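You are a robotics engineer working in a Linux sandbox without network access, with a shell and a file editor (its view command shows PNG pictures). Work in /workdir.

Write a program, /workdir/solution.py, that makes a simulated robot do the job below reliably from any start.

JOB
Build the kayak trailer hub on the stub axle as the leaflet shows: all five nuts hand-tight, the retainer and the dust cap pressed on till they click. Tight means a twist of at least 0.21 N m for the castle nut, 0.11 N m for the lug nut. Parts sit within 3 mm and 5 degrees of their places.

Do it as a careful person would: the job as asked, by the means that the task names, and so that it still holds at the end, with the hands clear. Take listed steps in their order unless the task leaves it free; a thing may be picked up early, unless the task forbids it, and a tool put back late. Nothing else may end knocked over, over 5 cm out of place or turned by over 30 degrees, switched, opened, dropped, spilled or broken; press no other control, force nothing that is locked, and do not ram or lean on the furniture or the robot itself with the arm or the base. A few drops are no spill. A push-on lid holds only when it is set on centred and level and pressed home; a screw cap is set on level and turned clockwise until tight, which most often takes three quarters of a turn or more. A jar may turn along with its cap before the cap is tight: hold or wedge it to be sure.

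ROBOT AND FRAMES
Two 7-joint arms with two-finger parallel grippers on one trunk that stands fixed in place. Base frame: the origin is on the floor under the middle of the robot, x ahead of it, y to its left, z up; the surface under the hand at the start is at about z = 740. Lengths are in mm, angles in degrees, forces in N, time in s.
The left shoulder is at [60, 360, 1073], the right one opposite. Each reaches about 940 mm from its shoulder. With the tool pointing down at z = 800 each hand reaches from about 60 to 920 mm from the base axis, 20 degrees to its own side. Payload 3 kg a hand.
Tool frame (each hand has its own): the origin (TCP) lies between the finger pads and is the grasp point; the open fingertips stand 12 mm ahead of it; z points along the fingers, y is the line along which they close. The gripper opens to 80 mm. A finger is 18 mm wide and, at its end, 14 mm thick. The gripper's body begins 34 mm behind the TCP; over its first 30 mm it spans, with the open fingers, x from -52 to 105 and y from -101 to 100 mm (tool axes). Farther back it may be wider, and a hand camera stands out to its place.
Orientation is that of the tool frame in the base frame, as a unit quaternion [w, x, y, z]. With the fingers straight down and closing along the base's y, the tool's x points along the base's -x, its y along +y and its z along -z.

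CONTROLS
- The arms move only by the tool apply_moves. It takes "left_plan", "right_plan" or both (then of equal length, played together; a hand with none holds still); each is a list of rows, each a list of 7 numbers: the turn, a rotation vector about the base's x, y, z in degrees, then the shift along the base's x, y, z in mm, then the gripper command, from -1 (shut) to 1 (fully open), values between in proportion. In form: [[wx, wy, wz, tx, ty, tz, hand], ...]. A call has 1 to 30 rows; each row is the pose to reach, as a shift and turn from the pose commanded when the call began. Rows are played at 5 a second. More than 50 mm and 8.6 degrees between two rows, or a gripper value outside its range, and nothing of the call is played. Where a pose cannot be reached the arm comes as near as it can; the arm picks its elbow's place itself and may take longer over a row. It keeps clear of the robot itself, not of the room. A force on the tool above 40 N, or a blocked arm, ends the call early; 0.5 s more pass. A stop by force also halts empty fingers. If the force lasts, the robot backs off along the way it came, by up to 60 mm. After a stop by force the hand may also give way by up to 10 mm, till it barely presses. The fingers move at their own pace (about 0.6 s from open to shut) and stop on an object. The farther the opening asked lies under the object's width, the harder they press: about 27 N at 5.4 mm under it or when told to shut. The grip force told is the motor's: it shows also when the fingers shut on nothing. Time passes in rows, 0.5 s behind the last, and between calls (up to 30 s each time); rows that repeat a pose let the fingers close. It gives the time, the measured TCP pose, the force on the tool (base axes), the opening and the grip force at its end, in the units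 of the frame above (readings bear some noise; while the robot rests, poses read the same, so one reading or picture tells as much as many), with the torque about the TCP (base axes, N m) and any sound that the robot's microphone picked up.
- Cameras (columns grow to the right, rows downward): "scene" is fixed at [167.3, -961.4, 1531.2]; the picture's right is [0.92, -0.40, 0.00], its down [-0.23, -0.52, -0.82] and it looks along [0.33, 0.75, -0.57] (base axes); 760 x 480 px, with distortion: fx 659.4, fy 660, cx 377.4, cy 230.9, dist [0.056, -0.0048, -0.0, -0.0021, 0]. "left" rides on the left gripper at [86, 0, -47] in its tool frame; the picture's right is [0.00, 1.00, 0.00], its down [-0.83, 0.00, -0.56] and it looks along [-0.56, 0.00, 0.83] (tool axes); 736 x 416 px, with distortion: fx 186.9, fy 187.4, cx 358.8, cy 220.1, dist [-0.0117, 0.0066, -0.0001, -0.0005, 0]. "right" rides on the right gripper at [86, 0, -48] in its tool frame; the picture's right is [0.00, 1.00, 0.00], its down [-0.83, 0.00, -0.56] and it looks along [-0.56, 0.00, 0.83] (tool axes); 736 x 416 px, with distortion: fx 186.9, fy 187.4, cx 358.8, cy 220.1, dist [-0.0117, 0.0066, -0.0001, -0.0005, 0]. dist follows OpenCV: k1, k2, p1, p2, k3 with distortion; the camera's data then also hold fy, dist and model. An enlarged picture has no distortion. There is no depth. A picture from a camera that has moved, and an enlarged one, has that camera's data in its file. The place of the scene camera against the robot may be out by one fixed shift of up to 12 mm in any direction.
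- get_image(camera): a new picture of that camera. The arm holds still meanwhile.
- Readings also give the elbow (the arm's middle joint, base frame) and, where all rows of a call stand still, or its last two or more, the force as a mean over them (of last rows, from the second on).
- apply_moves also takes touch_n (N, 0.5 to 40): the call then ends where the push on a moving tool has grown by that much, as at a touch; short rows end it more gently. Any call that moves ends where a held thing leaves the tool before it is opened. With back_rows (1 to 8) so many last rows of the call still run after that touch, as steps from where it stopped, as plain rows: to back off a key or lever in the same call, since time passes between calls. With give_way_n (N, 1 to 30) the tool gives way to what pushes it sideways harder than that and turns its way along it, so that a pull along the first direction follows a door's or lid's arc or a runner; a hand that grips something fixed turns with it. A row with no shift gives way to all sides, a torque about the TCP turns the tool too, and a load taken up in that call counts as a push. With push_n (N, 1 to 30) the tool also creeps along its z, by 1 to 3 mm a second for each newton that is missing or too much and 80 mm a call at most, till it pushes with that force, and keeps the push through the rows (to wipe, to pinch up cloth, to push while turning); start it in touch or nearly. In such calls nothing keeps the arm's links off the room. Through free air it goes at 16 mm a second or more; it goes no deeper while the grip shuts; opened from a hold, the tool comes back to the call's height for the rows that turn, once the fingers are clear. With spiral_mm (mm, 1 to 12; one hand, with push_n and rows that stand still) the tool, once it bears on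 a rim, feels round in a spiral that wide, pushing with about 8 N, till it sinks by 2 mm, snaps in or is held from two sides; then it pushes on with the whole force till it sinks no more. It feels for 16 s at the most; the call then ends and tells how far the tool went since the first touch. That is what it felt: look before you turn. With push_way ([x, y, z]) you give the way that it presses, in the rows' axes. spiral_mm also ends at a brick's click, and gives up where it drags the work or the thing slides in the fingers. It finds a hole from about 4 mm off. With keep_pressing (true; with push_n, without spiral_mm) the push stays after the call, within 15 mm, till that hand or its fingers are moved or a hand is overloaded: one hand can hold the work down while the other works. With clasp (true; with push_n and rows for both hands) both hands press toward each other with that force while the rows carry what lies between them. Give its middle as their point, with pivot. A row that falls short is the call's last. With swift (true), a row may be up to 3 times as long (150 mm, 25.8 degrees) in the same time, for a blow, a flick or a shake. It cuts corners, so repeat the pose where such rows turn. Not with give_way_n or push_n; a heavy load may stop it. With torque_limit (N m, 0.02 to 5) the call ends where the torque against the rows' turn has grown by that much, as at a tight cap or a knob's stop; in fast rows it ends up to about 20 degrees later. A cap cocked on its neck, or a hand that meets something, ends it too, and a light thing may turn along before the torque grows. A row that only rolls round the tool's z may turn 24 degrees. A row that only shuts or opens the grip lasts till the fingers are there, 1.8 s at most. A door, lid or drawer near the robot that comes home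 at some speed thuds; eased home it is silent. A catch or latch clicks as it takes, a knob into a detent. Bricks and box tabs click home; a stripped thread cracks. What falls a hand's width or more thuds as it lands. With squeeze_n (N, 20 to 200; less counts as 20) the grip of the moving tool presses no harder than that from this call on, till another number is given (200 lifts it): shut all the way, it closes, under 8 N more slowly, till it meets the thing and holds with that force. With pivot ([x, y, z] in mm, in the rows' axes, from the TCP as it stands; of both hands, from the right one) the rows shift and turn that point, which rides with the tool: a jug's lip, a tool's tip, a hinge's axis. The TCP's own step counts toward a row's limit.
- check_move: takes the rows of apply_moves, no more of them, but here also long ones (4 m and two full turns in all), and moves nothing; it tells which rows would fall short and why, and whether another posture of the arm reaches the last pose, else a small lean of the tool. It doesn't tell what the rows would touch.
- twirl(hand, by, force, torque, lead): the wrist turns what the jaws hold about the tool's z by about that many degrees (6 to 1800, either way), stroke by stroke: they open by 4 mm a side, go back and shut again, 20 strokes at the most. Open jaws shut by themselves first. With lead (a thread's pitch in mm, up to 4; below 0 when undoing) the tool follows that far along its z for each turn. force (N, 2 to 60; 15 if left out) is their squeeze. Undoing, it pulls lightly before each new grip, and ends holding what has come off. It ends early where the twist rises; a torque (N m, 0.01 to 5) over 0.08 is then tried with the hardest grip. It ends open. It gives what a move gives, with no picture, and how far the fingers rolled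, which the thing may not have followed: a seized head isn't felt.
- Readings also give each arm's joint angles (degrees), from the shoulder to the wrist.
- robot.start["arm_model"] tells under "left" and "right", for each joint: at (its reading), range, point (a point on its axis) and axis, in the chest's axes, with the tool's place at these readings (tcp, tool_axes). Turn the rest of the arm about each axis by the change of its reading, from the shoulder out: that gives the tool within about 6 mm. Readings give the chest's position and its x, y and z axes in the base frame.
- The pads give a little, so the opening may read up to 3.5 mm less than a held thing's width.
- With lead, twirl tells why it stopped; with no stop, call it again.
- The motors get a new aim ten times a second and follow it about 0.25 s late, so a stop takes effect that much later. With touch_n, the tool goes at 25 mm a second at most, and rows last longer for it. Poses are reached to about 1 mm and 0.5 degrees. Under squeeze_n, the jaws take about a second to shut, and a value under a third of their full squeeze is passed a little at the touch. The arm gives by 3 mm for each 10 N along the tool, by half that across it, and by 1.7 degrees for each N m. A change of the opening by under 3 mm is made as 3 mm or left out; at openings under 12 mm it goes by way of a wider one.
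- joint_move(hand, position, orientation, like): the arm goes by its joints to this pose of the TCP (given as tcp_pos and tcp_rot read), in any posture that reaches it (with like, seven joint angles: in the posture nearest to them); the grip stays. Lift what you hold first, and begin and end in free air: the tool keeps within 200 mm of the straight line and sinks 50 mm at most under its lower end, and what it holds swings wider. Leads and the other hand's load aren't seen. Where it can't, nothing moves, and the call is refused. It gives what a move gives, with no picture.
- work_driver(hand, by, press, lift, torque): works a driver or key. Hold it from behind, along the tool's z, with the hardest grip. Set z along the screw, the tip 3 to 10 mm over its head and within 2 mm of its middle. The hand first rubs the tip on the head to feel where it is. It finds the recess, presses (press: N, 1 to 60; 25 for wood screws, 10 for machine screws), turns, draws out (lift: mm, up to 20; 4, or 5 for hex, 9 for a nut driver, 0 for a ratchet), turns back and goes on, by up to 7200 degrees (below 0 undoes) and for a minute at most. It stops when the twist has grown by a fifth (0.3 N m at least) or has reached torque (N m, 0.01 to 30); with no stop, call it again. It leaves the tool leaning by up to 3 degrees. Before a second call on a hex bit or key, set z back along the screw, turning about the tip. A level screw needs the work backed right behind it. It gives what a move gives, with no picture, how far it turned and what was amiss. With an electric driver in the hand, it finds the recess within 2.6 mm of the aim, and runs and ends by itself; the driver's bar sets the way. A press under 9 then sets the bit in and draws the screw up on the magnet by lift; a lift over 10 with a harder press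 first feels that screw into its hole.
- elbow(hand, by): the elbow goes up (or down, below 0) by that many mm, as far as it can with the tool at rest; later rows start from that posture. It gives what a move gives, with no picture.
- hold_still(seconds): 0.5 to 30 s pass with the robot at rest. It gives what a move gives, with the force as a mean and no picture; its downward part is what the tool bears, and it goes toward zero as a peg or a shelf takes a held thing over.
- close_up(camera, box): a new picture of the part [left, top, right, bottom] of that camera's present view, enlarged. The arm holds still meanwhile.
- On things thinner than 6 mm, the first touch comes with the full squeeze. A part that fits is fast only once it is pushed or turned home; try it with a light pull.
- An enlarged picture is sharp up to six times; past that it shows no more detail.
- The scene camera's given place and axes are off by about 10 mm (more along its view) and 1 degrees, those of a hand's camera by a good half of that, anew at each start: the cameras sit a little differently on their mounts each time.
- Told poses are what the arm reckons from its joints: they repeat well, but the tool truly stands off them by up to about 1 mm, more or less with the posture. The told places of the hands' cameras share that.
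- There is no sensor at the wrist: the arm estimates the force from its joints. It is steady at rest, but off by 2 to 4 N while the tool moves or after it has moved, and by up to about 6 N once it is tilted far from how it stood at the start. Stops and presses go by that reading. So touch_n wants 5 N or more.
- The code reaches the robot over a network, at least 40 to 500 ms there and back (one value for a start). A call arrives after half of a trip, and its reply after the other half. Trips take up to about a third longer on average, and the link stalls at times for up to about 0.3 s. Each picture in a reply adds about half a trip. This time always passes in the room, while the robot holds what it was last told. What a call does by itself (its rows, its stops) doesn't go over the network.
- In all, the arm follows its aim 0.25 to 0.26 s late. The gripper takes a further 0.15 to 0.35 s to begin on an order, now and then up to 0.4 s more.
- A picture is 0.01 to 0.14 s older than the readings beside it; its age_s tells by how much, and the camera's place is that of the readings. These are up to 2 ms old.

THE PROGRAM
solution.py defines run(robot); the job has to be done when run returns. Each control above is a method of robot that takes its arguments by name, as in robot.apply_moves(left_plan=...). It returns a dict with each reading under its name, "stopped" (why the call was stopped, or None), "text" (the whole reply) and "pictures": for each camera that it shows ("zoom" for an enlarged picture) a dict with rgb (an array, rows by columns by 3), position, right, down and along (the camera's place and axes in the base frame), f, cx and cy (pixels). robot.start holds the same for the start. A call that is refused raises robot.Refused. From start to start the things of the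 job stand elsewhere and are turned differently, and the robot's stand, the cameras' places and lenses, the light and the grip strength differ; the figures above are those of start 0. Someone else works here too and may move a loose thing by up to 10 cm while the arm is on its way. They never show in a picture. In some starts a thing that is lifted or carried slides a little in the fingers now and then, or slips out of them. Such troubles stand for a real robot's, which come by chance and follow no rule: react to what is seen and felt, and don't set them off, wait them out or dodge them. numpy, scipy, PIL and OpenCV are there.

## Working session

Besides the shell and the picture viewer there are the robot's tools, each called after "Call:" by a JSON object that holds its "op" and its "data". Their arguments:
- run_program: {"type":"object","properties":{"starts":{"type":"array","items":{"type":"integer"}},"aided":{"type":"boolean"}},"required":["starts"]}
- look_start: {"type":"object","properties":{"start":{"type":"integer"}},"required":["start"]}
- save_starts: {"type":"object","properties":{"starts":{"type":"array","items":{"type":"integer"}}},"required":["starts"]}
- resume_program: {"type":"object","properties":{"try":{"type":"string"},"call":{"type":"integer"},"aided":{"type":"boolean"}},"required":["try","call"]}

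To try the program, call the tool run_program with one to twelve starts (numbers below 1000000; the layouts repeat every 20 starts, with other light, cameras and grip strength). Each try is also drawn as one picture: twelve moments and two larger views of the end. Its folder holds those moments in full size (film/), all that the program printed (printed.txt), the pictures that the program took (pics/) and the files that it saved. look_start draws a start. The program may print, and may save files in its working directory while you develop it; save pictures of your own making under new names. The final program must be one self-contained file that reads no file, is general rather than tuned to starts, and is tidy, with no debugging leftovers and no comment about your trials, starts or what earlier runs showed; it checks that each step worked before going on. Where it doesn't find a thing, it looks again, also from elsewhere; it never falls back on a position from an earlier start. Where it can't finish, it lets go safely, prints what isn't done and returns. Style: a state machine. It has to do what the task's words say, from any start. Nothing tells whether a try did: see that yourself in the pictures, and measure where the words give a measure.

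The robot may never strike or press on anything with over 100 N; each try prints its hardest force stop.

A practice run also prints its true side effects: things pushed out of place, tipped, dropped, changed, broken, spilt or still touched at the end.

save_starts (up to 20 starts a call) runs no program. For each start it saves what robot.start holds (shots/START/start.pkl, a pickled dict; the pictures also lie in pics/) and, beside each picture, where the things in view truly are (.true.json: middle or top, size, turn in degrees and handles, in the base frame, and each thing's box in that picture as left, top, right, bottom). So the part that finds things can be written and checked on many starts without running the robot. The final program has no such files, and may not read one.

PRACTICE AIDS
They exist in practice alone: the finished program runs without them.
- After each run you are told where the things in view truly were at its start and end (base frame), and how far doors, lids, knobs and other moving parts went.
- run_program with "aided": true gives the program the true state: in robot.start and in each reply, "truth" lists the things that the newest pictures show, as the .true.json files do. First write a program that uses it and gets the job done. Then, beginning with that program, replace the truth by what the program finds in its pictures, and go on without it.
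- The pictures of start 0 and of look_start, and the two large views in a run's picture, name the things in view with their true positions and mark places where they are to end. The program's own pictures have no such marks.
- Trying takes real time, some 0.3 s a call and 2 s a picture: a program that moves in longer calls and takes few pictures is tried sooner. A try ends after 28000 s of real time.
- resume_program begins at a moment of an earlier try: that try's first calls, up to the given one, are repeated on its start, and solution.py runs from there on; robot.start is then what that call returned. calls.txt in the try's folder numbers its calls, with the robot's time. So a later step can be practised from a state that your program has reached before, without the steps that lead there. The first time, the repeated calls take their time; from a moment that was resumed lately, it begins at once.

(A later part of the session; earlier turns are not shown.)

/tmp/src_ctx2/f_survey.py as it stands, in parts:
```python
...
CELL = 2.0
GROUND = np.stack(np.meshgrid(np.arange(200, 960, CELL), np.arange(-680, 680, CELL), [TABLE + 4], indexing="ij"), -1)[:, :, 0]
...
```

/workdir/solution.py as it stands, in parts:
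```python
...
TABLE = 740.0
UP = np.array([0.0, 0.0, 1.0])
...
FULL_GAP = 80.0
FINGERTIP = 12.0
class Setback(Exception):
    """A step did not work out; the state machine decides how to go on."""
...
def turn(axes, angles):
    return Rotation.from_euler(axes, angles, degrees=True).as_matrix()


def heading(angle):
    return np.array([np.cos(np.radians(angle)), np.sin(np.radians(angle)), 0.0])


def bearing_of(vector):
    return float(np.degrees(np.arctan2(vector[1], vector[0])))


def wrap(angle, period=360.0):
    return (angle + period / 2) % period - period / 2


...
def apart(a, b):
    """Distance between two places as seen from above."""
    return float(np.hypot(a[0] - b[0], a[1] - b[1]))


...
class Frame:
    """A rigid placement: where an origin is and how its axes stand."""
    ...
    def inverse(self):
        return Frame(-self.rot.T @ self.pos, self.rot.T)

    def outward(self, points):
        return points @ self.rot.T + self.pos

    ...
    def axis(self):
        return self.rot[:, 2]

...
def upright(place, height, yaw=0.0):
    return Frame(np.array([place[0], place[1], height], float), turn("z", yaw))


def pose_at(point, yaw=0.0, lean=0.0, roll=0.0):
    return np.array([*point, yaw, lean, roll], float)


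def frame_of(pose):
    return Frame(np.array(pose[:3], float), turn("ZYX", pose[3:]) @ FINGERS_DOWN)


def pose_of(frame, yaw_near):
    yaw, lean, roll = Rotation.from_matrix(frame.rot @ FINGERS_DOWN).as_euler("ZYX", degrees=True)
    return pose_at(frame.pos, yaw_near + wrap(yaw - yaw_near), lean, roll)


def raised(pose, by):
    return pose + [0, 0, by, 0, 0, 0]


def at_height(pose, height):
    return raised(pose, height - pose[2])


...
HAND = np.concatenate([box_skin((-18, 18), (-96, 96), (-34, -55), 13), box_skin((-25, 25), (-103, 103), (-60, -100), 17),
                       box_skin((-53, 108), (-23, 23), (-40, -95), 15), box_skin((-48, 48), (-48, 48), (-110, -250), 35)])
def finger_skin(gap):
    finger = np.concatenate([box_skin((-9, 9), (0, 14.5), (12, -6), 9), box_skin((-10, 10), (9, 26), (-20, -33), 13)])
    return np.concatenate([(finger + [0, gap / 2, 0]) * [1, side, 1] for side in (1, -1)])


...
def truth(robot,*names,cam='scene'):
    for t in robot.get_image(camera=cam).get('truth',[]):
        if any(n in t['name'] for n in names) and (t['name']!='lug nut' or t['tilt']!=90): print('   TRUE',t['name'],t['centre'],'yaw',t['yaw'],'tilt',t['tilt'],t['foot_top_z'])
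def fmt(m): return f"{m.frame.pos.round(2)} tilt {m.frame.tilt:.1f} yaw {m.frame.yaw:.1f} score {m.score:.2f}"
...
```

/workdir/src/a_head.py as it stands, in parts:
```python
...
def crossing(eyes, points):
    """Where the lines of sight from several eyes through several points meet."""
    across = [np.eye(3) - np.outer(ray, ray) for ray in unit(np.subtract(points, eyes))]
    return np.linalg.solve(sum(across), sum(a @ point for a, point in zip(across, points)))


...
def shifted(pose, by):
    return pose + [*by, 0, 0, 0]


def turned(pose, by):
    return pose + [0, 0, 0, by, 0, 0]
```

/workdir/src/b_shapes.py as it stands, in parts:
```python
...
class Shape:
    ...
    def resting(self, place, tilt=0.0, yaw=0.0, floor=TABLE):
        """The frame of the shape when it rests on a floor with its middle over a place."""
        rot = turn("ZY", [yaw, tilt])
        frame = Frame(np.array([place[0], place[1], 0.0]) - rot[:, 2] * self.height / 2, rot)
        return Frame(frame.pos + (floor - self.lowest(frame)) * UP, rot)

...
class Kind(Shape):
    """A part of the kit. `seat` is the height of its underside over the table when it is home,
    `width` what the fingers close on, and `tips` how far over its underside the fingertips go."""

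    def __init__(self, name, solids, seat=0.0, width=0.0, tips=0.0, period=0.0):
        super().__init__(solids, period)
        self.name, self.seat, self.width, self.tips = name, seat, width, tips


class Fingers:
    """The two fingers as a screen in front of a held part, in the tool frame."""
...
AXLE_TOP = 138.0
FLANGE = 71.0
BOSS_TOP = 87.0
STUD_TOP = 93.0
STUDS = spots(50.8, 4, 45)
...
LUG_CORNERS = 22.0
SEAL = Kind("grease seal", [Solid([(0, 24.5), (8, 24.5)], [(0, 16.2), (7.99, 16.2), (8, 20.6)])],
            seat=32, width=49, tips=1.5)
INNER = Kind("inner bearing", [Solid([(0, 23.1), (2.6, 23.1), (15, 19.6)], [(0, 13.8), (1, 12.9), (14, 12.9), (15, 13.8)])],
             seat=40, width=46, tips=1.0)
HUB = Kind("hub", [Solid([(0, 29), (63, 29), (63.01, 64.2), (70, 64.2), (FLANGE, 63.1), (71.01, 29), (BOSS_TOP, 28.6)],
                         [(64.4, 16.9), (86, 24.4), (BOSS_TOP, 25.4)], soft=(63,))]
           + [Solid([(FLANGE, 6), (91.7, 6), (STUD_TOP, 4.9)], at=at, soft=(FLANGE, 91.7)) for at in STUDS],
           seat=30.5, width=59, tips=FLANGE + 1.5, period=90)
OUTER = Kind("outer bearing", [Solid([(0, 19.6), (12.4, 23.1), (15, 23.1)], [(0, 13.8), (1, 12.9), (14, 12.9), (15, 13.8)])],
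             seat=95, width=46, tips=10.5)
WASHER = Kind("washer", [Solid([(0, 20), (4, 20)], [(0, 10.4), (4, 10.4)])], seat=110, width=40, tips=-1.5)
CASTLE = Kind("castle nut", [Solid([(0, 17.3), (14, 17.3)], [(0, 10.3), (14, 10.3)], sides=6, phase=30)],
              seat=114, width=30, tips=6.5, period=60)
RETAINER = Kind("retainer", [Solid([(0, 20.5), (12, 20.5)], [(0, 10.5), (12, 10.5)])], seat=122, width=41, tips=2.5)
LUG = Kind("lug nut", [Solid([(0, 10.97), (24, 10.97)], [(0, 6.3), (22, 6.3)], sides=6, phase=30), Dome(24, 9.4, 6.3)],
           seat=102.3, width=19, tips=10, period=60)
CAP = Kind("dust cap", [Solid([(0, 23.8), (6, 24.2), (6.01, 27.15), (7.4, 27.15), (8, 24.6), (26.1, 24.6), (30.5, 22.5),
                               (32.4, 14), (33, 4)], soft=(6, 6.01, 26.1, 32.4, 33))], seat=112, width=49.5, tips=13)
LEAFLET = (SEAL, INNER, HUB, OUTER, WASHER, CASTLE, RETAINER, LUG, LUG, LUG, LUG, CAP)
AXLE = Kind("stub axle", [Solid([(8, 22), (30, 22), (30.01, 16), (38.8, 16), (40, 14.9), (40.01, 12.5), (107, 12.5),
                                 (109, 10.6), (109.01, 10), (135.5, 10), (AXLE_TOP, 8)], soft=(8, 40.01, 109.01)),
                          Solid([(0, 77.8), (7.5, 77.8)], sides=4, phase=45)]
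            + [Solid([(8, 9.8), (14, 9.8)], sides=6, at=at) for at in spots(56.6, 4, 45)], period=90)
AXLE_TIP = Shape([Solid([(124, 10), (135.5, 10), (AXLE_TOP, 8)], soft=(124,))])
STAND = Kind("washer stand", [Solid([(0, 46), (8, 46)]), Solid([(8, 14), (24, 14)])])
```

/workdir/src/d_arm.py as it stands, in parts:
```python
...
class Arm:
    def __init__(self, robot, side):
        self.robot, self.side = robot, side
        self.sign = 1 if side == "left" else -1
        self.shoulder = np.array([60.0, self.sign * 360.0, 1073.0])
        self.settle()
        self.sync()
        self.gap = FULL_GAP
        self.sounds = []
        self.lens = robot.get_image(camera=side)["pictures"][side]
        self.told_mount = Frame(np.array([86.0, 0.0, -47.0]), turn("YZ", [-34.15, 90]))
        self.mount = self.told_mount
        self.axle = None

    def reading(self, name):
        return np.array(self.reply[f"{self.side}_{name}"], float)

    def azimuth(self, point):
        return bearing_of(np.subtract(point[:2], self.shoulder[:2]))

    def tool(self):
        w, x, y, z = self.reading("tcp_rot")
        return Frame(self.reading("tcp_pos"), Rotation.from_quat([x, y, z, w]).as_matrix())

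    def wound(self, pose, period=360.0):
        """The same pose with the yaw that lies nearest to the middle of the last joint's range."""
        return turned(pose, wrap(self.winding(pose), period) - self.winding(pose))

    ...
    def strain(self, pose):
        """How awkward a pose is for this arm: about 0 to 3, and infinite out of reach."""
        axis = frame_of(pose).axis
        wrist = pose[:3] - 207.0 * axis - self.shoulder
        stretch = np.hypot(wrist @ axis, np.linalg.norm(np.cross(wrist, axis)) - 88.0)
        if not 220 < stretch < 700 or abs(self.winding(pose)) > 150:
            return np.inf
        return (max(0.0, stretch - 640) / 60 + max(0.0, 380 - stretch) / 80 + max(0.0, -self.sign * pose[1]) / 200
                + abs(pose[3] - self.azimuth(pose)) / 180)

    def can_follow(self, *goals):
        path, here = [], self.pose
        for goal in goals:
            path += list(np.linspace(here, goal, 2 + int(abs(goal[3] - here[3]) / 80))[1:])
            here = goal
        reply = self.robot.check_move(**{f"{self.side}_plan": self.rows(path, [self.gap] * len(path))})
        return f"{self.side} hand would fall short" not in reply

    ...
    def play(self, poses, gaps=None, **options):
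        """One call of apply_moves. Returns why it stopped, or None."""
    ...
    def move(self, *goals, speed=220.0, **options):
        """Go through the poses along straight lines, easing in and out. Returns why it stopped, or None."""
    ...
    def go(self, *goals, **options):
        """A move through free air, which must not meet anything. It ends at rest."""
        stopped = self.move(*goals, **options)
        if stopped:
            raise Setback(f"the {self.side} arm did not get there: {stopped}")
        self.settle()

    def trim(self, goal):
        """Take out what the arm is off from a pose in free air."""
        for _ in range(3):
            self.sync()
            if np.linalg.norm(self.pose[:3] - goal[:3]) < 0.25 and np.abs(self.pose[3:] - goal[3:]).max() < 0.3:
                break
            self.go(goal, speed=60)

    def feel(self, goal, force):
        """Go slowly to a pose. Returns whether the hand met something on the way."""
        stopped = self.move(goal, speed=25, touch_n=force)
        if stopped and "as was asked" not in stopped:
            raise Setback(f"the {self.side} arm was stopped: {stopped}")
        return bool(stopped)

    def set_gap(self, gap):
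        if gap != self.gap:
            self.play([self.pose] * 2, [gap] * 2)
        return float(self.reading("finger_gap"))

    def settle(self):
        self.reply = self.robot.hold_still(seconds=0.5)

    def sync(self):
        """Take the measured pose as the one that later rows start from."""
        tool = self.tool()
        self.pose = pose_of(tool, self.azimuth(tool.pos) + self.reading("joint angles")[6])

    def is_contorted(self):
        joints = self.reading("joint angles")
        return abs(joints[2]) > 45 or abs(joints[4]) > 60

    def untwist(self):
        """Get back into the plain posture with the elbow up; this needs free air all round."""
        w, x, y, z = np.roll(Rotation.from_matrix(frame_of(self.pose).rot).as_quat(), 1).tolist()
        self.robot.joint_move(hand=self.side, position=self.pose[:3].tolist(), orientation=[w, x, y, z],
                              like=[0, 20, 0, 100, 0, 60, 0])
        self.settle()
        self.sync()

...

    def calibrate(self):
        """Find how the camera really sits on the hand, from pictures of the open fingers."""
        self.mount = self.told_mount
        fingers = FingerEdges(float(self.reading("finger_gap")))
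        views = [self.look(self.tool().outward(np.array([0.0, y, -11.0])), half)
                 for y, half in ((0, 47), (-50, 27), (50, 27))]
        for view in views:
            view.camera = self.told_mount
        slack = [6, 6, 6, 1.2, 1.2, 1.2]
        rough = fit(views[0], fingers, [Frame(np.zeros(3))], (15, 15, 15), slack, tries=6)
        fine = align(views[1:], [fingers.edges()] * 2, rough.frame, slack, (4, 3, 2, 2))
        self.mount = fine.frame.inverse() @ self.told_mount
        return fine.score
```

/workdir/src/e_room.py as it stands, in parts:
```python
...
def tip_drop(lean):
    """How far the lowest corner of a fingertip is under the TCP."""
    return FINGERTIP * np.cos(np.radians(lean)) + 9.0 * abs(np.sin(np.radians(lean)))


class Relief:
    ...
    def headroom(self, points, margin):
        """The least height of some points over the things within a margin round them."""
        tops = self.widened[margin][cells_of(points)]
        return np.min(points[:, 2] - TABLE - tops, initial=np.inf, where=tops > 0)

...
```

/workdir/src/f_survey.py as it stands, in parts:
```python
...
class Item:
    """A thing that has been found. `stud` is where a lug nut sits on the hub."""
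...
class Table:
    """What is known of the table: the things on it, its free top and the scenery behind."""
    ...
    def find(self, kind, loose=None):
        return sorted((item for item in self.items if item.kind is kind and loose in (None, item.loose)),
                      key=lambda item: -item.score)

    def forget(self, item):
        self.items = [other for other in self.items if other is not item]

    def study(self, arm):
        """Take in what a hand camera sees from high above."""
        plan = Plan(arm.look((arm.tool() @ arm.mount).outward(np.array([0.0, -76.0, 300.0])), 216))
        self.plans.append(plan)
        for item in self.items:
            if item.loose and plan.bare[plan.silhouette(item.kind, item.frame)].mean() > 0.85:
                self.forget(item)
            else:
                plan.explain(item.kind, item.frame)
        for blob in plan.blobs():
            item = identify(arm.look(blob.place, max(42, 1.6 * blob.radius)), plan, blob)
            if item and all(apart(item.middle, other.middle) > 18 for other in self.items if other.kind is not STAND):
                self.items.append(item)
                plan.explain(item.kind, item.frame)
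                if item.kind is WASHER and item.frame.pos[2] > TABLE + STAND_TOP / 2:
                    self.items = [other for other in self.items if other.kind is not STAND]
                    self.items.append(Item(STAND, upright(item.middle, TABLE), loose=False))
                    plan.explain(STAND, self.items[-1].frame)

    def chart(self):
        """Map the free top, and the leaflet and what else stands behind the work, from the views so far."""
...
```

```bash
cd /workdir && python3 - <<'E'
p='src/d_arm.py'; s=open(p).read()
s=s.replace('''self.azimuth(tool.pos) + self.reading("joint angles")[6])''','''self.azimuth(tool.pos) + self.sign * self.reading("joint angles")[6])''')
s=s.replace('''        return (max(0.0, stretch - 640) / 60 + max(0.0, 380 - stretch) / 80 + max(0.0, -self.sign * pose[1]) / 200
                + abs(pose[3] - self.azimuth(pose)) / 180)''','''        outward, sideways, _ = axis @ turn("z", self.azimuth(pose))
        return (max(0.0, stretch - 640) / 60 + max(0.0, 400 - stretch) / 80 + max(0.0, -self.sign * pose[1]) / 200
                + abs(pose[3] - self.azimuth(pose)) / 240 + 2 * abs(sideways) + max(0.0, -outward))''')
s=s.replace('''        self.axle = None
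''','''        self.axle = None
        self.load = None
''')
open(p,'w').write(s)
p='src/f_survey.py'; s=open(p).read()
s=s.replace('''                self.forget(item)
            else:
''','''                self.forget(item)
            elif item.kind is not STAND or self.find(WASHER):
''')
open(p,'w').write(s)
p='src/b_shapes.py'; s=open(p).read()
s=s.replace('''`width` what the fingers close on, and `tips` how far over its underside the fingertips go."""

    def __init__(self, name, solids, seat=0.0, width=0.0, tips=0.0, period=0.0):
        super().__init__(solids, period)
        self.name, self.seat, self.width, self.tips = name, seat, width, tips''','''and `play` how much higher it may stand when it has only been set on. `width` is what the
    fingers close on, and `tips` how far over its underside the fingertips go."""

    def __init__(self, name, solids, seat=0.0, play=0.0, width=0.0, tips=0.0, period=0.0):
        super().__init__(solids, period)
        self.name, self.seat, self.play, self.width, self.tips = name, seat, play, width, tips''')
for a,b in (('seat=32,',8),('seat=40,',8),('seat=30.5,',10),('seat=95,',14),('seat=110,',10),('seat=114,',12),('seat=122,',4),('seat=102.3,',12),('seat=112,',3.5)):
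    assert a in s; s=s.replace(a,f'{a} play={b},')
open(p,'w').write(s)
E
cat > src/g_plan.py <<'E'


# ---------------------------------------------------------------- planning how a part is handled

OPENING = 12.0
HOVER = 55.0
LEANS = (0, -10, 10, -20, 20, -30, 30, 45)
TIP_UP_LEAN, SET_UP_LEAN = 50.0, -33.0


@dataclass
class Errand:
    """An arm, its grasp on a part and, unless the part goes straight onto the axle, where it is put down."""
    arm: Arm
    item: Item
    grasp: np.ndarray
    width: float
    cost: float
    put: np.ndarray = None


def hold_at(point, tips, ledge, yaw, lean):
    """The pose with the pads beside a point, the fingertips at a height and their corners over a ledge."""
    pose = pose_at(point, yaw, lean)
    height = max(tips + FINGERTIP * np.cos(np.radians(lean)), ledge + tip_drop(lean))
    return at_height(shifted(pose, -6.0 * frame_of(pose).axis), height)


def onward_holds(item):
    """Holds that bring a part on: upright ones, or for a lying lug nut the one that tips it up."""
    if item.lying:
        point = item.frame.outward(20.4 * UP)
        return [(hold_at(point, TABLE + 9.3, TABLE, bearing_of(item.frame.axis), TIP_UP_LEAN), LUG_CORNERS)]
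    return plain_holds(item, (0,), item.kind.tips)


def plain_holds(item, leans, tips):
    kind, floor = item.kind, item.kind.lowest(item.frame)
    if item.lying:
        ways = [(bearing_of(item.frame.axis) + 90 * k, kind.height if k % 2 else LUG_CORNERS) for k in range(4)]
    else:
        ways = [(item.frame.yaw + 90 + yaw, kind.width) for yaw in np.arange(0, 360, kind.period or 15)]
    ledge = floor + HUB.tips if kind is HUB else TABLE + 0.8
    holds = [(hold_at(item.middle, floor + tips, ledge, yaw, lean), width) for yaw, width in ways for lean in leans]
    return [(pose, width) for pose, width in holds
            if pose[2] - FINGERTIP * np.cos(np.radians(pose[4])) < floor + kind.height - 1.5]


def put_pose(kind, held, spot, yaw, lean):
    """The pose that has a held part just over the table at a spot."""
    part = frame_of(pose_at([0, 0, 0], yaw, lean)) @ held
    height = TABLE + 0.7 + max(-kind.lowest(part), tip_drop(lean))
    return pose_at([*(spot[:2] - kind.middle(part)[:2]), height], yaw, lean)


def laid_down(item, held, pose):
    """The item as it rests once it has been let go of at a pose."""
    part = Item(item.kind, frame_of(pose) @ held)
    tilt, yaw = (90, bearing_of(part.frame.axis)) if part.lying else (0, part.frame.yaw)
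    return Item(item.kind, item.kind.resting(part.middle, tilt, yaw))


class Planner:
    def __init__(self, table, arms):
        self.table, self.arms = table, arms

    def relief(self, without, built=False):
        """The things in the way of the hand: now or, if `built`, also the hub with its nuts on the axle."""
        axle = self.table.find(AXLE)[0].frame
        hub = Frame(axle.pos + HUB.seat * UP, axle.rot)
        more = [(HUB, hub)] + [(LUG, upright(hub.outward(np.array([*at, 0])), TABLE + LUG.seat)) for at in STUDS]
        return self.table.relief(without, more if built else ())

    def rate(self, item, holds, arms, relief, least=1):
        errands = []
        for pose, width in holds:
            grade = relief.grade(pose, width + OPENING)
            for arm in arms if grade >= least else ():
                grasp = arm.wound(pose)
                cost = arm.strain(grasp) + 1.5 * (3 - grade) + (abs(pose[4]) / 15 if pose[4] != TIP_UP_LEAN else 0)
                errands += [Errand(arm, item, grasp, width, cost + (item.lying and width != LUG_CORNERS))]
        return sorted((errand for errand in errands if np.isfinite(errand.cost)), key=lambda errand: errand.cost)

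    def onward(self, item, relief, least=1):
        arms = self.arms if item.lying else [arm for arm in self.arms if arm.axle]
        return self.rate(item, onward_holds(item), arms, relief, least)

    def anyhow(self, item, relief, least=1):
        holds = plain_holds(item, LEANS, 2.0 if item.lying or item.kind is OUTER else item.kind.tips)
        return self.rate(item, holds, self.arms, relief, least)

    def free_spots(self, item, relief):
        """Places with room round them, as (cost, place), the best first."""
        free = cv2.distanceTransform((self.table.top & (relief.heights == 0)).astype(np.uint8), cv2.DIST_L2, 5) * CELL
        from_tall = cv2.distanceTransform((relief.heights < 45).astype(np.uint8), cv2.DIST_L2, 5) * CELL
        aside = np.abs(GROUND[..., 1] - self.table.find(AXLE)[0].frame.pos[1])
        cost = (np.maximum(0, item.kind.radius + 55 - free) / 12 + np.maximum(0, 130 - from_tall) / 30
                + np.maximum(0, aside - 380) / 20 + np.linalg.norm(GROUND - item.middle, axis=-1) / 400)
        cells = np.argwhere((free > item.kind.radius + 22)[::15, ::15]) * 15
        return sorted(((cost[tuple(cell)], GROUND[tuple(cell)]) for cell in cells), key=lambda spot: spot[0])[:120]

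    def put_poses(self, arm, item, held, lean, width):
        """Poses at which to put a held part down so that it can be taken on from there, the best first."""
        now, later = self.relief([item]), self.relief([item], built=True)
        options = []
        for cost, spot in self.free_spots(item, later):
            for yaw in arm.azimuth(spot) + np.arange(0, 360, 45 if item.lying else 90):
                pose = arm.wound(put_pose(item.kind, held, spot, yaw, lean))
                options.append((cost + arm.strain(pose), pose))
        rated = []
        for cost, pose in sorted(options, key=lambda option: option[0]):
            if np.isfinite(cost) and len(rated) < 25 and now.grade(pose, width + OPENING) >= 2:
                rated += [(cost + errand.cost, pose) for errand in self.onward(laid_down(item, held, pose), later, 2)[:1]]
        return [pose for _, pose in sorted(rated, key=lambda option: option[0])]

    def checked(self, errands, puts_down):
        """The first of the errands that its arm can really carry out, or None."""
        for errand in errands[:10]:
            arm, item, grasp = errand.arm, errand.item, errand.grasp
            way = [raised(grasp, 100), grasp, raised(grasp, HOVER)]
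            if not arm.can_follow(*way):
                continue
            if not puts_down:
                return errand
            lean = SET_UP_LEAN if grasp[4] == TIP_UP_LEAN else grasp[4]
            for put in self.put_poses(arm, item, frame_of(grasp).inverse() @ item.frame, lean, errand.width)[:4]:
                if arm.can_follow(*way, raised(put, HOVER), put):
                    errand.put = put
                    return errand
        return None

    def shift(self, item):
        """An errand that moves a part to a free spot, or None."""
        relief = self.relief([item])
        tip_ups = self.onward(item, relief) if item.lying else []
        return (self.checked([errand for errand in tip_ups if errand.cost < 3.5], True)
                or self.checked(self.anyhow(item, relief), True))

    def advance(self, item):
        """The next errand that gets a part nearer to its seat, or None."""
        if not item.lying:
            errand = self.checked(self.onward(item, self.relief([item])), False)
            if errand:
                return errand
        return self.shift(item)

    def make_way(self, item):
        """An errand that moves away a neighbour which keeps the hand from a part, or None."""
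        for other in sorted(self.table.items, key=lambda other: apart(other.middle, item.middle)):
            near = other.loose and other is not item and apart(other.middle, item.middle) < other.kind.radius + 130
            errand = near and self.anyhow(item, self.relief([item, other])) and self.shift(other)
            if errand:
                return errand
        return None

    def clear_round_axle(self):
        """An errand that moves away a part which the mounted hub would shut in, or None."""
        hubs = self.table.find(HUB)
        for item in self.table.items:
            near = item.loose and item not in hubs and apart(item.middle, self.table.find(AXLE)[0].middle) < 220
            if near and not self.anyhow(item, self.relief([item, *hubs], built=True), 2):
                errand = self.shift(item) or self.make_way(item)
                if errand:
                    return errand
        return None
E
cat > src/h_skills.py <<'E'


# ---------------------------------------------------------------- what the arms do

VIEW_HEIGHT = 1080.0
OVER_AXLE = TABLE + 190.0
PITCH = 1.5
TIGHT = 0.3
NUDGES = [np.zeros(3)] + [1.2 * heading(angle) for angle in range(0, 360, 60)]


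@dataclass
class Load:
    """A part in the fingers; `held` is its frame in the tool's axes."""
    item: Item
    held: Frame
    width: float


class Bench:
    """The two arms at the table."""

    def __init__(self, robot):
        self.arms = [Arm(robot, "left"), Arm(robot, "right")]
        self.table = Table()

    # ---- getting about

    def sideways(self, y):
        """Keep a place for the hand off the wall beside the table."""
        axles = self.table.find(AXLE)
        return float(np.clip(y, axles[0].frame.pos[1] - 480, axles[0].frame.pos[1] + 480) if axles else min(y, 280))

    def travel(self, arm, goal):
        """Go to a pose, high enough over all that is on the way."""
        load = arm.load
        relief = self.table.relief([load.item] if load else [])
        body = [HAND, finger_skin(load.width if load else arm.gap)]
        body = np.concatenate(body + [load.held.outward(load.item.kind.skin)] if load else body)
        height = TABLE
        for pose in np.linspace(arm.pose, goal, 24):
            points = frame_of(pose).outward(body)
            free = min(relief.headroom(points, 20) - 22, points[:, 2].min() - TABLE - (45 if load else 110))
            height = max(height, pose[2] - free)
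        arm.go(*(at_height(pose, max(pose[2], height)) for pose in (arm.pose, goal)), goal)
        arm.sync()

    def park(self, arm):
        place = pose_at([400, self.sideways(arm.sign * 400), VIEW_HEIGHT])
        arm.settle()
        if np.abs(arm.pose - place).max() > 30:
            arm.go(at_height(arm.pose, max(arm.pose[2], OVER_AXLE + 30)))
            self.travel(arm, place)
        if arm.is_contorted() and not arm.load:
            arm.untwist()

    def use(self, arm):
        """Give one arm the table."""
        for each in self.arms:
            each.settle()
            if each is not arm or arm.is_contorted():
                self.park(each)
        return arm

    # ---- looking

    def viewpoints(self, again=False):
        """Places for the hand cameras, as (x, y, lean); `again` gives ones in between."""
        rows = ((475, 18), (595, 12), (670, 5)) if again else ((420, 20), (535, 15), (650, 10))
        axles = self.table.find(AXLE)
        middle = axles[0].frame.pos[1] if axles else 0.0
        columns = ((1, 245, -245, middle + 430, middle - 430) if again else
                   (110, -110, max(380, middle + 290), min(-380, middle - 290)))
        return [(x, self.sideways(y), lean) for y in columns for x, lean in rows]

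    def view_from(self, x, y, lean):
        arm = self.use(self.arms[int(y < 0)])
        arm.set_gap(FULL_GAP)
        camera = frame_of(pose_at([0, 0, 0], 0, lean)) @ arm.mount
        self.travel(arm, pose_at(np.array([x, y, VIEW_HEIGHT]) - camera.pos, 0, lean))
        return arm

    def calibrate(self, arm):
        for x, y, lean in ((535, 240, 15), (600, 130, 10), (480, 280, 20)):
            self.view_from(x, arm.sign * y, lean)
            if arm.calibrate() > 0.2:
                return
        raise Setback(f"the {arm.side} camera does not show the fingers clearly")

    def gauge(self, arm):
        """Find the axle in an arm's own reckoning, from two sides."""
        axle = self.table.find(AXLE)[0].frame
        over = at_height(pose_at(axle.pos, arm.azimuth(axle.pos)), OVER_AXLE)
        if arm.strain(shifted(over, 30 * heading(over[3]))) > 1.8:
            return
        self.use(arm)
        eyes, tips = [], []
        for side in (-1, 1):
            self.travel(arm, turned(over, 55 * side))
            view = arm.look(axle.outward(131 * UP), 22)
            match = fit(view, AXLE_TIP, [axle], (7, 7, 0), [3, 3, 0.05, 0.01, 0.01, 0.01])
            if match.score < 0.3:
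                return
            eyes.append(view.camera.pos)
            tips.append(match.frame.outward(AXLE_TOP * UP))
        arm.axle = Frame(crossing(eyes, tips) - AXLE_TOP * UP, axle.rot)

    def in_hand(self, arm):
        """See how the part lies in the fingers now."""
        load, kind = arm.load, arm.load.item.kind
        gap = float(arm.reading("finger_gap"))
        if abs(gap + 1 - load.width) > 3:
            raise Setback(f"the {kind.name} is not in the fingers as it should be")
        view = arm.look((arm.tool() @ load.held).outward(kind.height * (0.85 if kind is HUB else 0.5) * UP),
                        1.2 * max(kind.radius, kind.height / 2) + 6)
        guesses = [view.tool @ Frame(np.zeros(3), turn("y", swing)) @ load.held for swing in (0, -10, 10)]
        match = fit(view, kind, guesses, (3, 3, 4), [2, 2, 2, 3, 3, 3 if kind.period else 0.3], [(Fingers(gap), view.tool)])
        if match.score < 0.3:
            raise Setback(f"the {kind.name} is not seen in the fingers")
        load.held = view.tool.inverse() @ match.frame

    def seat_of(self, arm, item):
        """Where a part belongs, in an arm's own reckoning."""
        hubs = self.table.find(HUB, loose=False)
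        seat = Frame(arm.axle.pos + item.kind.seat * UP, turn("z", (hubs[0].frame if hubs else arm.axle).yaw))
        return seat if item.stud is None else seat @ Frame(np.array([*STUDS[item.stud], 0.0]))

    def over_seat(self, arm, item):
        """The pose over a seat with the fingers between the studs or, at a stud, beside the hub's boss."""
        seat = self.seat_of(arm, item)
        pose = pose_at([*seat.pos[:2], OVER_AXLE], seat.yaw)
        if item.stud is None:
            return turned(pose, wrap(seat.yaw - arm.azimuth(pose), 90) - seat.yaw + arm.azimuth(pose))
        return arm.wound(turned(pose, bearing_of(STUDS[item.stud])), 180)

    def sight_hub(self, arm):
        """Follow the hub, which spins freely on the axle."""
        hub = self.table.find(HUB, loose=False)[0]
        seat = self.seat_of(arm, hub)
        view = arm.look(seat.outward(FLANGE * UP), 62)
        guesses = [Frame(seat.pos, turn("z", seat.yaw + spin)) for spin in range(-40, 41, 5)]
        screens = [(item.kind, item.frame) for item in self.table.items if not item.loose and item is not hub]
        match = fit(view, HUB, guesses, (1.5, 1.5, 0), [1, 1, 0.5, 0.1, 0.1, 5], screens)
        if match.score < 0.3:
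            raise Setback("the hub is not seen on the axle")
        hub.frame = match.frame

    def inspect(self, arm, item):
        """Look at a part on its seat. Returns how far it stands above it, or None if it is not there."""
        kind = item.kind
        self.travel(arm, self.over_seat(arm, item))
        if self.table.find(HUB, loose=False) and kind is not HUB:
            self.sight_hub(arm)
        seat = self.seat_of(arm, item)
        middle = Frame(seat.pos + kind.play / 2 * UP, seat.rot)
        view = arm.look(middle.outward(kind.height * (0.8 if kind is HUB else 0.5) * UP),
                        1.1 * max(kind.radius, kind.height / 2) + 8)
        turns = ([turn("z", yaw) for yaw in np.arange(-kind.period / 2, kind.period / 2, 7.5)] if kind.period else
                 [np.eye(3)] + [turn("zyz", [-way, 8, way]) for way in range(0, 360, 60)])
        screens = [(other.kind, other.frame) for other in self.table.items if not other.loose and other is not item]
        match = fit(view, kind, [middle @ Frame(np.zeros(3), rot) for rot in turns], (1.5, 1.5, kind.play / 2 + 2),
                    [1.5, 1.5, 3, 4, 4, 8], screens, tries=5)
        if match.score < 0.35:
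            return None
        item.frame = match.frame
        return match.frame.pos[2] - seat.pos[2]

    # ---- handling

    def pick(self, errand):
        """Take hold of a part and lift it. Returns False if it lies otherwise than was planned for."""
        arm, item, kind = self.use(errand.arm), errand.item, errand.item.kind
        grip = item.frame.inverse() @ frame_of(errand.grasp)
        arm.set_gap(errand.width + OPENING)
        self.travel(arm, raised(errand.grasp, HOVER))
        planned = item.frame
        spins = (0, -12, 12, 180) if item.lying else (0, -15, 15, 30) if kind.period else (0,)
        guesses = [Frame(item.middle, turn("z", spin)) @ Frame(planned.pos - item.middle, planned.rot) for spin in spins]
        view = arm.look(item.middle + (30 if kind is HUB else 0) * UP, 1.2 * max(kind.radius, kind.height / 2) + 14)
        match = fit(view, kind, guesses, (9, 9, 0), [5, 5, 0.1, 0.1, 0.1, 10 if kind.period else 0.01])
        if match.score < 0.45:
            self.table.forget(item)
            raise Setback(f"the {kind.name} is no longer where it was")
        item.frame = match.frame
        grasp = pose_of(item.frame @ grip, errand.grasp[3])
        if abs(grasp[3] - errand.grasp[3]) > 20 or not self.table.relief([item]).grade(grasp, arm.gap):
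            return False
        top = item.frame.outward(kind.skin)[:, 2].max()
        arm.go(at_height(grasp, top + tip_drop(grasp[4]) + 4), speed=120)
        if arm.feel(grasp, 8):
            if arm.pose[2] > grasp[2] + 2.5:
                raise Setback(f"the fingers met something beside the {kind.name}")
            arm.go(raised(arm.pose, 0.6))
        arm.settle()
        held = arm.tool().inverse() @ item.frame
        held.pos[1] -= kind.middle(held)[1]
        arm.load = Load(item, held, errand.width)
        if abs(arm.set_gap(0.0) + 1 - errand.width) > 3:
            raise Setback(f"the fingers did not close on the {kind.name}")
        arm.go(raised(arm.pose, 22), speed=80)
        self.in_hand(arm)
        return True

    def let_go(self, arm):
        arm.set_gap(arm.load.width + OPENING - 2)
        arm.load = None

    def put_down(self, arm, put):
        item = arm.load.item
        spot = item.kind.middle(frame_of(put) @ arm.load.held)
        self.travel(arm, raised(put, 25))
        self.in_hand(arm)
        put = put_pose(item.kind, arm.load.held, spot, *put[3:5])
        arm.go(raised(put, 8), speed=100)
        arm.feel(put, 6)
        item.frame = laid_down(item, arm.load.held, arm.pose).frame
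        self.let_go(arm)
        arm.go(shifted(arm.pose, -25 * frame_of(arm.pose).axis + 15 * UP), speed=100)

    def carrying(self, arm, point, yaw):
        """The pose that has the held part upright with its underside at a point."""
        held = arm.load.held
        lean = float(np.degrees(np.arctan2(held.axis[0], -held.axis[2])))
        pose = pose_at(point, yaw, lean if abs(lean) > 2.5 else 0.0)
        return shifted(pose, -frame_of(pose).rot @ held.pos)

    def set_on(self, arm):
        """Set the held part on its seat, or as near to it as the fingers get, and let go."""
        item, kind = arm.load.item, arm.load.item.kind
        yaw = self.over_seat(arm, item)[3]
        if kind is HUB:
            yaw += wrap(arm.axle.yaw - (frame_of(pose_at([0, 0, 0], yaw)) @ arm.load.held).yaw, 90)
        entry = arm.axle.pos[2] + (AXLE_TOP if item.stud is None else HUB.seat + STUD_TOP)
        self.travel(arm, self.carrying(arm, [*self.seat_of(arm, item).pos[:2], entry + 35], yaw))
        if item.stud is not None:
            self.sight_hub(arm)
        self.in_hand(arm)
        seat = self.seat_of(arm, item)
        above = self.carrying(arm, [*seat.pos[:2], entry + 3], yaw)
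        arm.go(above, speed=100)
        arm.trim(above)
        if kind in (SEAL, INNER, OUTER, WASHER):
            self.lower_ring(arm, above)
        else:
            self.lower_to_touch(arm, above, entry + 3 - seat.pos[2])
        item.loose, item.frame = False, seat
        self.let_go(arm)
        arm.go(at_height(arm.pose, OVER_AXLE), speed=100)

    def lower_ring(self, arm, above):
        """Take a ring down the axle till the palm is near its tip, or the fingertips near the hub."""
        lowest = HUB.seat + BOSS_TOP + 0.8 + tip_drop(above[4]) if self.table.find(HUB, loose=False) else AXLE_TOP - 29.5
        goal = at_height(above, arm.axle.pos[2] + lowest)
        for nudge in NUDGES:
            if not arm.feel(shifted(goal, nudge), 6):
                arm.settle()
                return arm.trim(shifted(goal, nudge))
            if arm.pose[2] < goal[2] + 3:
                return None
            arm.go(raised(arm.pose, 5), speed=60)
        raise Setback(f"the {arm.load.item.kind.name} does not go onto the axle")

    def lower_to_touch(self, arm, above, depth):
        kind = arm.load.item.kind
        for nudge in NUDGES:
            arm.feel(shifted(raised(above, -depth - 4), nudge), 12 if kind is HUB else 6)
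            if arm.pose[2] < above[2] - depth + kind.play:
                return
            arm.go(raised(arm.pose, 6), speed=60)
        raise Setback(f"the {kind.name} does not go onto its seat")

    # ---- fastening

    def press(self, arm, item, top, gap, force):
        """Press on a part with the fingertips, till it clicks or the force is reached."""
        over = self.over_seat(arm, item)
        arm.set_gap(gap)
        start = at_height(over, item.frame.pos[2] + top + FINGERTIP + 7)
        arm.go(over, start, speed=100)
        idle = arm.reading("wrist_force")[2]
        arm.feel(raised(start, -item.kind.play - 10), 6)
        touch, heard = arm.pose, len(arm.sounds)
        way = -UP - 0.2 * heading(arm.azimuth(start))
        for _ in range(20):
            missing = force - (arm.reading("wrist_force")[2] - idle)
            if missing < 1.5 or len(arm.sounds) > heard or arm.play([shifted(arm.pose, min(3, missing / 3) * way)] * 3):
                break
        arm.move(touch, speed=60)
        arm.go(over, speed=100)

    def screw(self, arm, item):
        """Run a nut down stroke by stroke till it is tight."""
        kind, seat = item.kind, self.seat_of(arm, item)
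        sweep, open_gap = (60, 28.0) if kind is LUG else (120, 42.0)
        centre = self.over_seat(arm, item)
        lowest = seat.pos[2] + kind.tips + FINGERTIP
        height = max(lowest, item.frame.pos[2] + kind.tips + FINGERTIP)
        start = turned(at_height(centre, height), sweep / 2 - (centre[3] + sweep / 2 - item.frame.yaw - 90) % 60)
        arm.set_gap(open_gap + 4)
        arm.go(at_height(start, OVER_AXLE), raised(start, kind.height + 4), speed=120)
        if arm.feel(start, 8):
            raise Setback(f"the fingers met something beside the {kind.name}")
        arm.settle()
        arm.trim(start)
        arm.set_gap(0.0)
        for _ in range(int(((height - lowest) / PITCH + 2.5) * 360 / sweep)):
            if abs(arm.reading("finger_gap") + 0.5 - kind.width) > 3.2:
                raise Setback(f"the fingers did not close on the {kind.name}")
            height = max(lowest, height - PITCH * (arm.pose[3] - centre[3] + sweep / 2) / 360)
            end = turned(at_height(centre, height - 1.0), -sweep / 2)
            if self.stroke(arm, end) and self.stroke(arm, turned(at_height(centre, height), arm.pose[3] - centre[3] - 25)):
                arm.set_gap(open_gap + 4)
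                arm.go(at_height(arm.pose, OVER_AXLE), speed=100)
                return
            start = turned(at_height(centre, height), sweep / 2 - (centre[3] + sweep / 2 - arm.pose[3] + 5) % 60 + 5)
            back = list(np.linspace(arm.pose, start, 2 + int(abs(start[3] - arm.pose[3]) / 21)))
            if arm.play(back + [start] * 3, [open_gap] * (len(back) + 1) + [0.0] * 2):
                raise Setback(f"the hand was stopped at the {kind.name}")
        raise Setback(f"the {kind.name} does not get tight")

    def stroke(self, arm, end):
        """Turn the held nut on. Returns whether it resisted like a tight one."""
        rows = np.linspace(arm.pose, end, 1 + int(np.ceil(abs(end[3] - arm.pose[3]) / 10.1)))[1:]
        stopped = arm.play([*rows, end], torque_limit=TIGHT)
        if stopped and "torque" not in stopped:
            raise Setback(f"the hand was stopped at the nut: {stopped}")
        return bool(stopped)
E
cat > src/z_main.py <<'E'


# ---------------------------------------------------------------- the state machine

class State(Enum):
    SURVEY = auto()
    CHOOSE = auto()
    SEARCH = auto()
    FETCH = auto()
    SET_DOWN = auto()
    MOUNT = auto()
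    SECURE = auto()
    RECOVER = auto()
    FINISH = auto()
    END = auto()


class HubBuilder:
    """Each state is a method that does its work and names the next state."""
    MOST_SETBACKS = 8
    MOST_ERRANDS = 24

    def __init__(self, robot):
        self.robot = robot
        self.bench = Bench(robot)
        self.table = self.bench.table
        self.planner = Planner(self.table, self.bench.arms)
        self.step = 0
        self.errand = None
        self.mounted = None
        self.setbacks = self.errands = 0

    def run(self):
        state = State.SURVEY
        while state is not State.END:
            try:
                state = getattr(self, state.name.lower())()
            except (Setback, self.robot.Refused) as setback:
                print(f"Setback: {setback}")
                self.setbacks += 1
                state = State.END if state is State.FINISH else State.RECOVER

    def missing(self):
        """The kinds of parts that are still needed and have not been found."""
        needed = LEAFLET[self.step:]
        return [kind for kind in needed if len(self.table.find(kind, loose=True)) < needed.count(kind)]

    def survey(self):
        for arm in self.bench.arms:
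            self.bench.calibrate(arm)
        for again in (False, True):
            if not again or self.missing() or not self.table.find(AXLE):
                for index in range(len(self.bench.viewpoints(again))):
                    self.table.study(self.bench.view_from(*self.bench.viewpoints(again)[index]))
        if not self.table.find(AXLE):
            raise Setback("the stub axle is not found")
        self.table.chart()
        for arm in self.bench.arms:
            self.bench.gauge(arm)
        if not any(arm.axle for arm in self.bench.arms):
            raise Setback("the tip of the axle is not found")
        return State.CHOOSE

    def choose(self):
        if self.step == len(LEAFLET) or self.errands > self.MOST_ERRANDS:
            return State.FINISH
        if self.mounted:
            return State.SECURE
        kind = LEAFLET[self.step]
        items = self.table.find(kind, loose=True)
        if not items:
            return State.SEARCH
        items = sorted(items[:LEAFLET[self.step:].count(kind)], key=lambda item: item.lying)
        self.errand = self.planner.clear_round_axle() if kind is HUB else None
        for plan in (self.planner.advance, self.planner.make_way):
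            for item in items:
                self.errand = self.errand or plan(item)
        if not self.errand:
            self.table.forget(items[0])
            raise Setback(f"the hand cannot get at the {kind.name}")
        self.errands += 1
        return State.FETCH

    def search(self):
        kind = LEAFLET[self.step]
        near = self.errand.item.middle if self.errand else self.table.find(AXLE)[0].middle
        for again in (False, True):
            for viewpoint in sorted(self.bench.viewpoints(again), key=lambda place: apart(place, near - [60, 0, 0])):
                self.table.study(self.bench.view_from(*viewpoint))
                if self.table.find(kind, loose=True):
                    return State.CHOOSE
        print(f"The {kind.name} is not found.")
        return State.FINISH

    def fetch(self):
        if not self.bench.pick(self.errand):
            return State.CHOOSE
        return State.MOUNT if self.errand.put is None else State.SET_DOWN

    def set_down(self):
        self.bench.put_down(self.errand.arm, self.errand.put)
        return State.CHOOSE

    def mount(self):
        arm, item = self.errand.arm, self.errand.item
        if item.kind is LUG:
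            taken = [other.stud for other in self.table.find(LUG, loose=False)]
            choices = [Item(LUG, item.frame, stud=stud) for stud in range(len(STUDS)) if stud not in taken]
            item.stud = min(choices, key=lambda choice: arm.strain(self.bench.over_seat(arm, choice))).stud
        arm.sounds.clear()
        self.bench.set_on(arm)
        self.mounted = item
        return State.SECURE

    def secure(self):
        arm, item, kind = self.bench.use(self.errand.arm), self.mounted, self.mounted.kind
        high = self.bench.inspect(arm, item)
        if high is None:
            self.table.forget(item)
            self.mounted = None
            raise Setback(f"the {kind.name} is not seen on its seat")
        if kind in (CASTLE, LUG):
            self.bench.screw(arm, item)
        elif kind in (RETAINER, CAP) and not arm.sounds:
            self.bench.press(arm, item, kind.height, 23.0 if kind is RETAINER else 0.0, 35)
        elif kind is HUB and high > 2:
            self.bench.press(arm, item, BOSS_TOP, 44.0, 25)
        elif kind is OUTER and high > 4:
            self.bench.press(arm, item, kind.height, 23.0, 12)
        if kind in (CASTLE, LUG, RETAINER, CAP):
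            high = self.bench.inspect(arm, item)
            if high is None or high > 2 or (kind in (RETAINER, CAP) and not arm.sounds):
                raise Setback(f"the {kind.name} is not home")
        self.step, self.mounted, self.setbacks, self.errands = self.step + 1, None, 0, 0
        return State.CHOOSE

    def recover(self):
        if self.setbacks > self.MOST_SETBACKS:
            return State.FINISH
        for arm in self.bench.arms:
            arm.settle()
            arm.sync()
            if arm.load and abs(arm.reading("finger_gap") + 1 - arm.load.width) > 3:
                self.table.forget(arm.load.item)
                arm.load = None
            if not arm.load and arm.gap == 0:
                arm.set_gap(min(FULL_GAP, float(arm.reading("finger_gap")) + OPENING))
            if arm.pose[2] < OVER_AXLE:
                arm.go(at_height(arm.pose, OVER_AXLE + (60 if arm.load else 0)), speed=100)
            if arm.load:
                load = arm.load
                load.item.stud = None
                for put in self.planner.put_poses(arm, load.item, load.held, self.errand.grasp[4], load.width)[:1]:
                    self.bench.put_down(arm, put)
        return State.CHOOSE if any(arm.axle for arm in self.bench.arms) else State.SURVEY

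    def finish(self):
        undone = [kind.name for kind in LEAFLET[self.step:]]
        print(f"Not done: {', '.join(undone)}." if undone else "The hub is built.")
        for arm in self.bench.arms:
            self.bench.park(arm)
        return State.END


def run(robot):
    HubBuilder(robot).run()
E
cat > devtools.py <<'E'


import pickle, time, sys, traceback, os
LOG=[]; OUT=[]
def P(*a):
    s=' '.join(str(x) for x in a); OUT.append(s); open('trace.txt','a').write(s+'\n')
def caller(n=2): return sys._getframe(n).f_code.co_name
_look=Arm.look
def look(self,point,half,tag=''):
    v=_look(self,point,half)
    ok,buf=cv2.imencode('.png',v.rgb)
    v.entry=dict(tag=tag or caller(),side=self.side,png=buf,f=v.f,cx=v.centre[0],cy=v.centre[1],campos=v.camera.pos,camrot=v.camera.rot,toolpos=v.tool.pos,toolrot=v.tool.rot,gap=float(self.reading('finger_gap')),t=self.reply['time_s'],fits=[],n=len(LOG))
    LOG.append(v.entry); return v
Arm.look=look
def save(): pickle.dump(LOG,open('log.pkl','wb'))
def fmt(m): return f"{m.frame.pos.round(2)} tilt {m.frame.tilt:.1f} yaw {m.frame.yaw:.1f} score {m.score:.2f}"
_fit=fit
def fit(view,shape,*a,**k):
    m=_fit(view,shape,*a,**k); name=getattr(shape,'name',type(shape).__name__)
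    view.entry['fits'].append((name,m.frame.pos,m.frame.rot,m.score))
    if caller() not in ('identify','calibrate'): P('   fit',view.entry['n'],caller(),name,fmt(m))
    return m
def show(a,tag=''):
    r=a.reply; h=a.side
    P('  ',tag,'t',r['time_s'],'p',r[h+'_tcp_pos'],'yaw %.1f'%pose_of(a.tool(),a.pose[3])[3],'F',r[h+'_wrist_force'],'T',r[h+'_wrist_torque'],'gap',r[h+'_finger_gap'],r.get('heard',''),(r['stopped'] or '')[:150])
E
cat > devrun.py <<'E'


class Counted:
    def __init__(s,r): s._r=r; s.n=0; s.truth=None; s.start=r.start; s.Refused=r.Refused
    def __getattr__(s,k):
        f=getattr(s._r,k)
        def g(*a,**kw):
            s.n+=1; r=f(*a,**kw)
            if r.get('truth'): s.truth=r['truth']
            return r
        return g
def true_near(robot,place,r=80):
    for t in robot.truth or []:
        if apart(t['centre'],place)<r: P('      TRUE',t['name'],t['centre'],'yaw',t['yaw'],'tilt',t['tilt'],t['foot_top_z'])
def spy(cls,name,after):
    f=getattr(cls,name)
    def g(self,*a,**k):
        r=f(self,*a,**k); after(self,r,*a); return r
    setattr(cls,name,g)
spy(Arm,'calibrate',lambda a,r:P('   calib',a.side,(a.mount.pos-a.told_mount.pos).round(2),'%.2f'%r))
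spy(Arm,'play',lambda a,r,*_:(r or 'heard' in a.reply) and show(a,'play'))
spy(Arm,'untwist',lambda a,r:P('   untwist',a.side,a.reading('joint angles')))
spy(Arm,'can_follow',lambda a,r,*g:r or P('   cannot follow',a.side,[x.round() for x in g[1::2]]))
spy(Bench,'gauge',lambda b,r,a:P('   gauge',a.side,a.axle and a.axle.pos.round(2)))
spy(Bench,'in_hand',lambda b,r,a:P('   held',a.load.held.pos.round(2),np.degrees(a.load.held.axis[:2]).round(1),'gap',a.reading('finger_gap')))
def _ins(b,r,a,i):
    P('   inspect',i.kind.name,'high',r if r is None else round(r,2),'off',(i.frame.pos-b.seat_of(a,i).pos)[:2].round(2)); true_near(a.robot,i.middle,12)
spy(Bench,'inspect',_ins)
spy(Bench,'let_go',lambda b,r,a:show(a,'let go'))
def _state(name):
    f=getattr(HubBuilder,name)
    def g(self):
        t0=time.process_time()
        if name!='choose': P(name.upper(),'call',self.robot.n,'t',max(a.reply['time_s'] for a in self.bench.arms),LEAFLET[min(self.step,11)].name)
        snap(self,name)
        try: r=f(self)
        except (Setback,self.robot.Refused) as e:
            P('   SETBACK',e); raise
        if name=='choose' and r is State.FETCH:
            e=self.errand; P('CHOOSE',e.item.kind.name,e.arm.side,e.grasp.round(),'cost %.1f'%e.cost,'put',None if e.put is None else e.put.round(),'cpu %.1f'%(time.process_time()-t0),e.arm.reading('joint angles').round())
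        if name in('survey','search'):
            for i in self.table.items: P('   item',i.kind.name,i.middle.round(1),'tilt %.0f yaw %.0f score %.2f'%(i.frame.tilt,i.frame.yaw,i.score))
        if name=='secure' and self.step==STOP_AFTER: return State.END
        return r
    setattr(HubBuilder,name,g)
for _n in 'survey choose search fetch set_down mount secure recover finish'.split(): _state(_n)
KINDS={k.name:k for k in (*LEAFLET,AXLE,STAND)}
def _fr(f): return f and (f.pos,f.rot)
def snap(b,name):
    if name=='survey': return
    T=b.table; ix=lambda i: T.items.index(i) if i in T.items else None; e=b.errand
    st=dict(state=name,step=b.step,items=[(i.kind.name,_fr(i.frame),i.score,i.loose,i.stud) for i in T.items],mounted=ix(b.mounted),
        arms=[(_fr(a.mount),_fr(a.axle),a.gap,a.sounds[:],a.load and (ix(a.load.item),_fr(a.load.held),a.load.width)) for a in b.bench.arms],
        errand=e and (b.bench.arms.index(e.arm),ix(e.item),e.grasp,e.width,e.cost,e.put))
    SNAPS[b.robot.n]=st
    if 'top' not in SNAPS: SNAPS['top']=(np.packbits(T.top),T.scenery.astype(np.uint16))
SNAPS={}
def restore(b,blob,n):
    import zlib,base64
    st,(top,scen)=pickle.loads(zlib.decompress(base64.b85decode(blob))); T=b.table; F=lambda f:f and Frame(*f)
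    T.top=np.unpackbits(top)[:T.top.size].reshape(T.top.shape)>0; T.scenery=scen.astype(np.float32)
    T.items=[Item(KINDS[k],F(f),s,l,d) for k,f,s,l,d in st['items']]; it=lambda i:None if i is None else T.items[i]
    b.step=st['step']; b.mounted=it(st['mounted'])
    for a,(m,x,g,s,l) in zip(b.bench.arms,st['arms']): a.mount,a.axle,a.gap,a.sounds,a.load=F(m),F(x),g,s,l and Load(it(l[0]),F(l[1]),l[2])
    e=st['errand']
    if e and e[1] is not None: b.errand=Errand(b.bench.arms[e[0]],it(e[1]),*e[2:])
    b.robot.n+=n; first=State[st['state'].upper()]; sv=b.survey
    def once(): b.survey=sv; return first
    b.survey=once
STOP_AFTER=99; RESUME=None; EXPERIMENT=None
def run(robot):
    np.set_printoptions(suppress=True,linewidth=200)
    b=HubBuilder(Counted(robot)); t0=time.time()
    if RESUME: restore(b,*RESUME)
    try: EXPERIMENT(b) if EXPERIMENT else b.run()
    except Exception: P(traceback.format_exc()); print(traceback.format_exc()[-600:])
    finally:
        save(); pickle.dump(SNAPS,open('snaps.pkl','wb')); print('step',b.step,'calls',b.robot.n,'real %.0f'%(time.time()-t0),'cpu %.0f'%time.process_time())
E
cat > build.sh <<'E'
#!/bin/bash
# build.sh dev [STOP_AFTER] | resume RUN CALL [STOP_AFTER] [extra.py] | final
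cd /workdir
case $1 in
 dev) cat src/*.py devtools.py devrun.py > solution.py; echo "STOP_AFTER=${2:-99}" >> solution.py; [ -n "$3" ] && cat $3 >> solution.py;;
 resume) cat src/*.py devtools.py devrun.py > solution.py; echo "STOP_AFTER=${4:-99}" >> solution.py
  python3 - $2 $3 >> solution.py <<'P'
import sys,glob,pickle,zlib,base64
S=pickle.load(open(glob.glob(f'/workdir/runs/{sys.argv[1]}*')[0]+'/snaps.pkl','rb')); n=int(sys.argv[2])
print('RESUME=(%r,%d)'%(base64.b85encode(zlib.compress(pickle.dumps((S[n],S['top'])),9)),n))
P
  [ -n "$5" ] && cat $5 >> solution.py;;
 final) cat src/*.py > solution.py;;
esac
python3 -m py_compile solution.py
E
./build.sh dev 3 && python3 -c "import solution"
```

```text
(no output)
```

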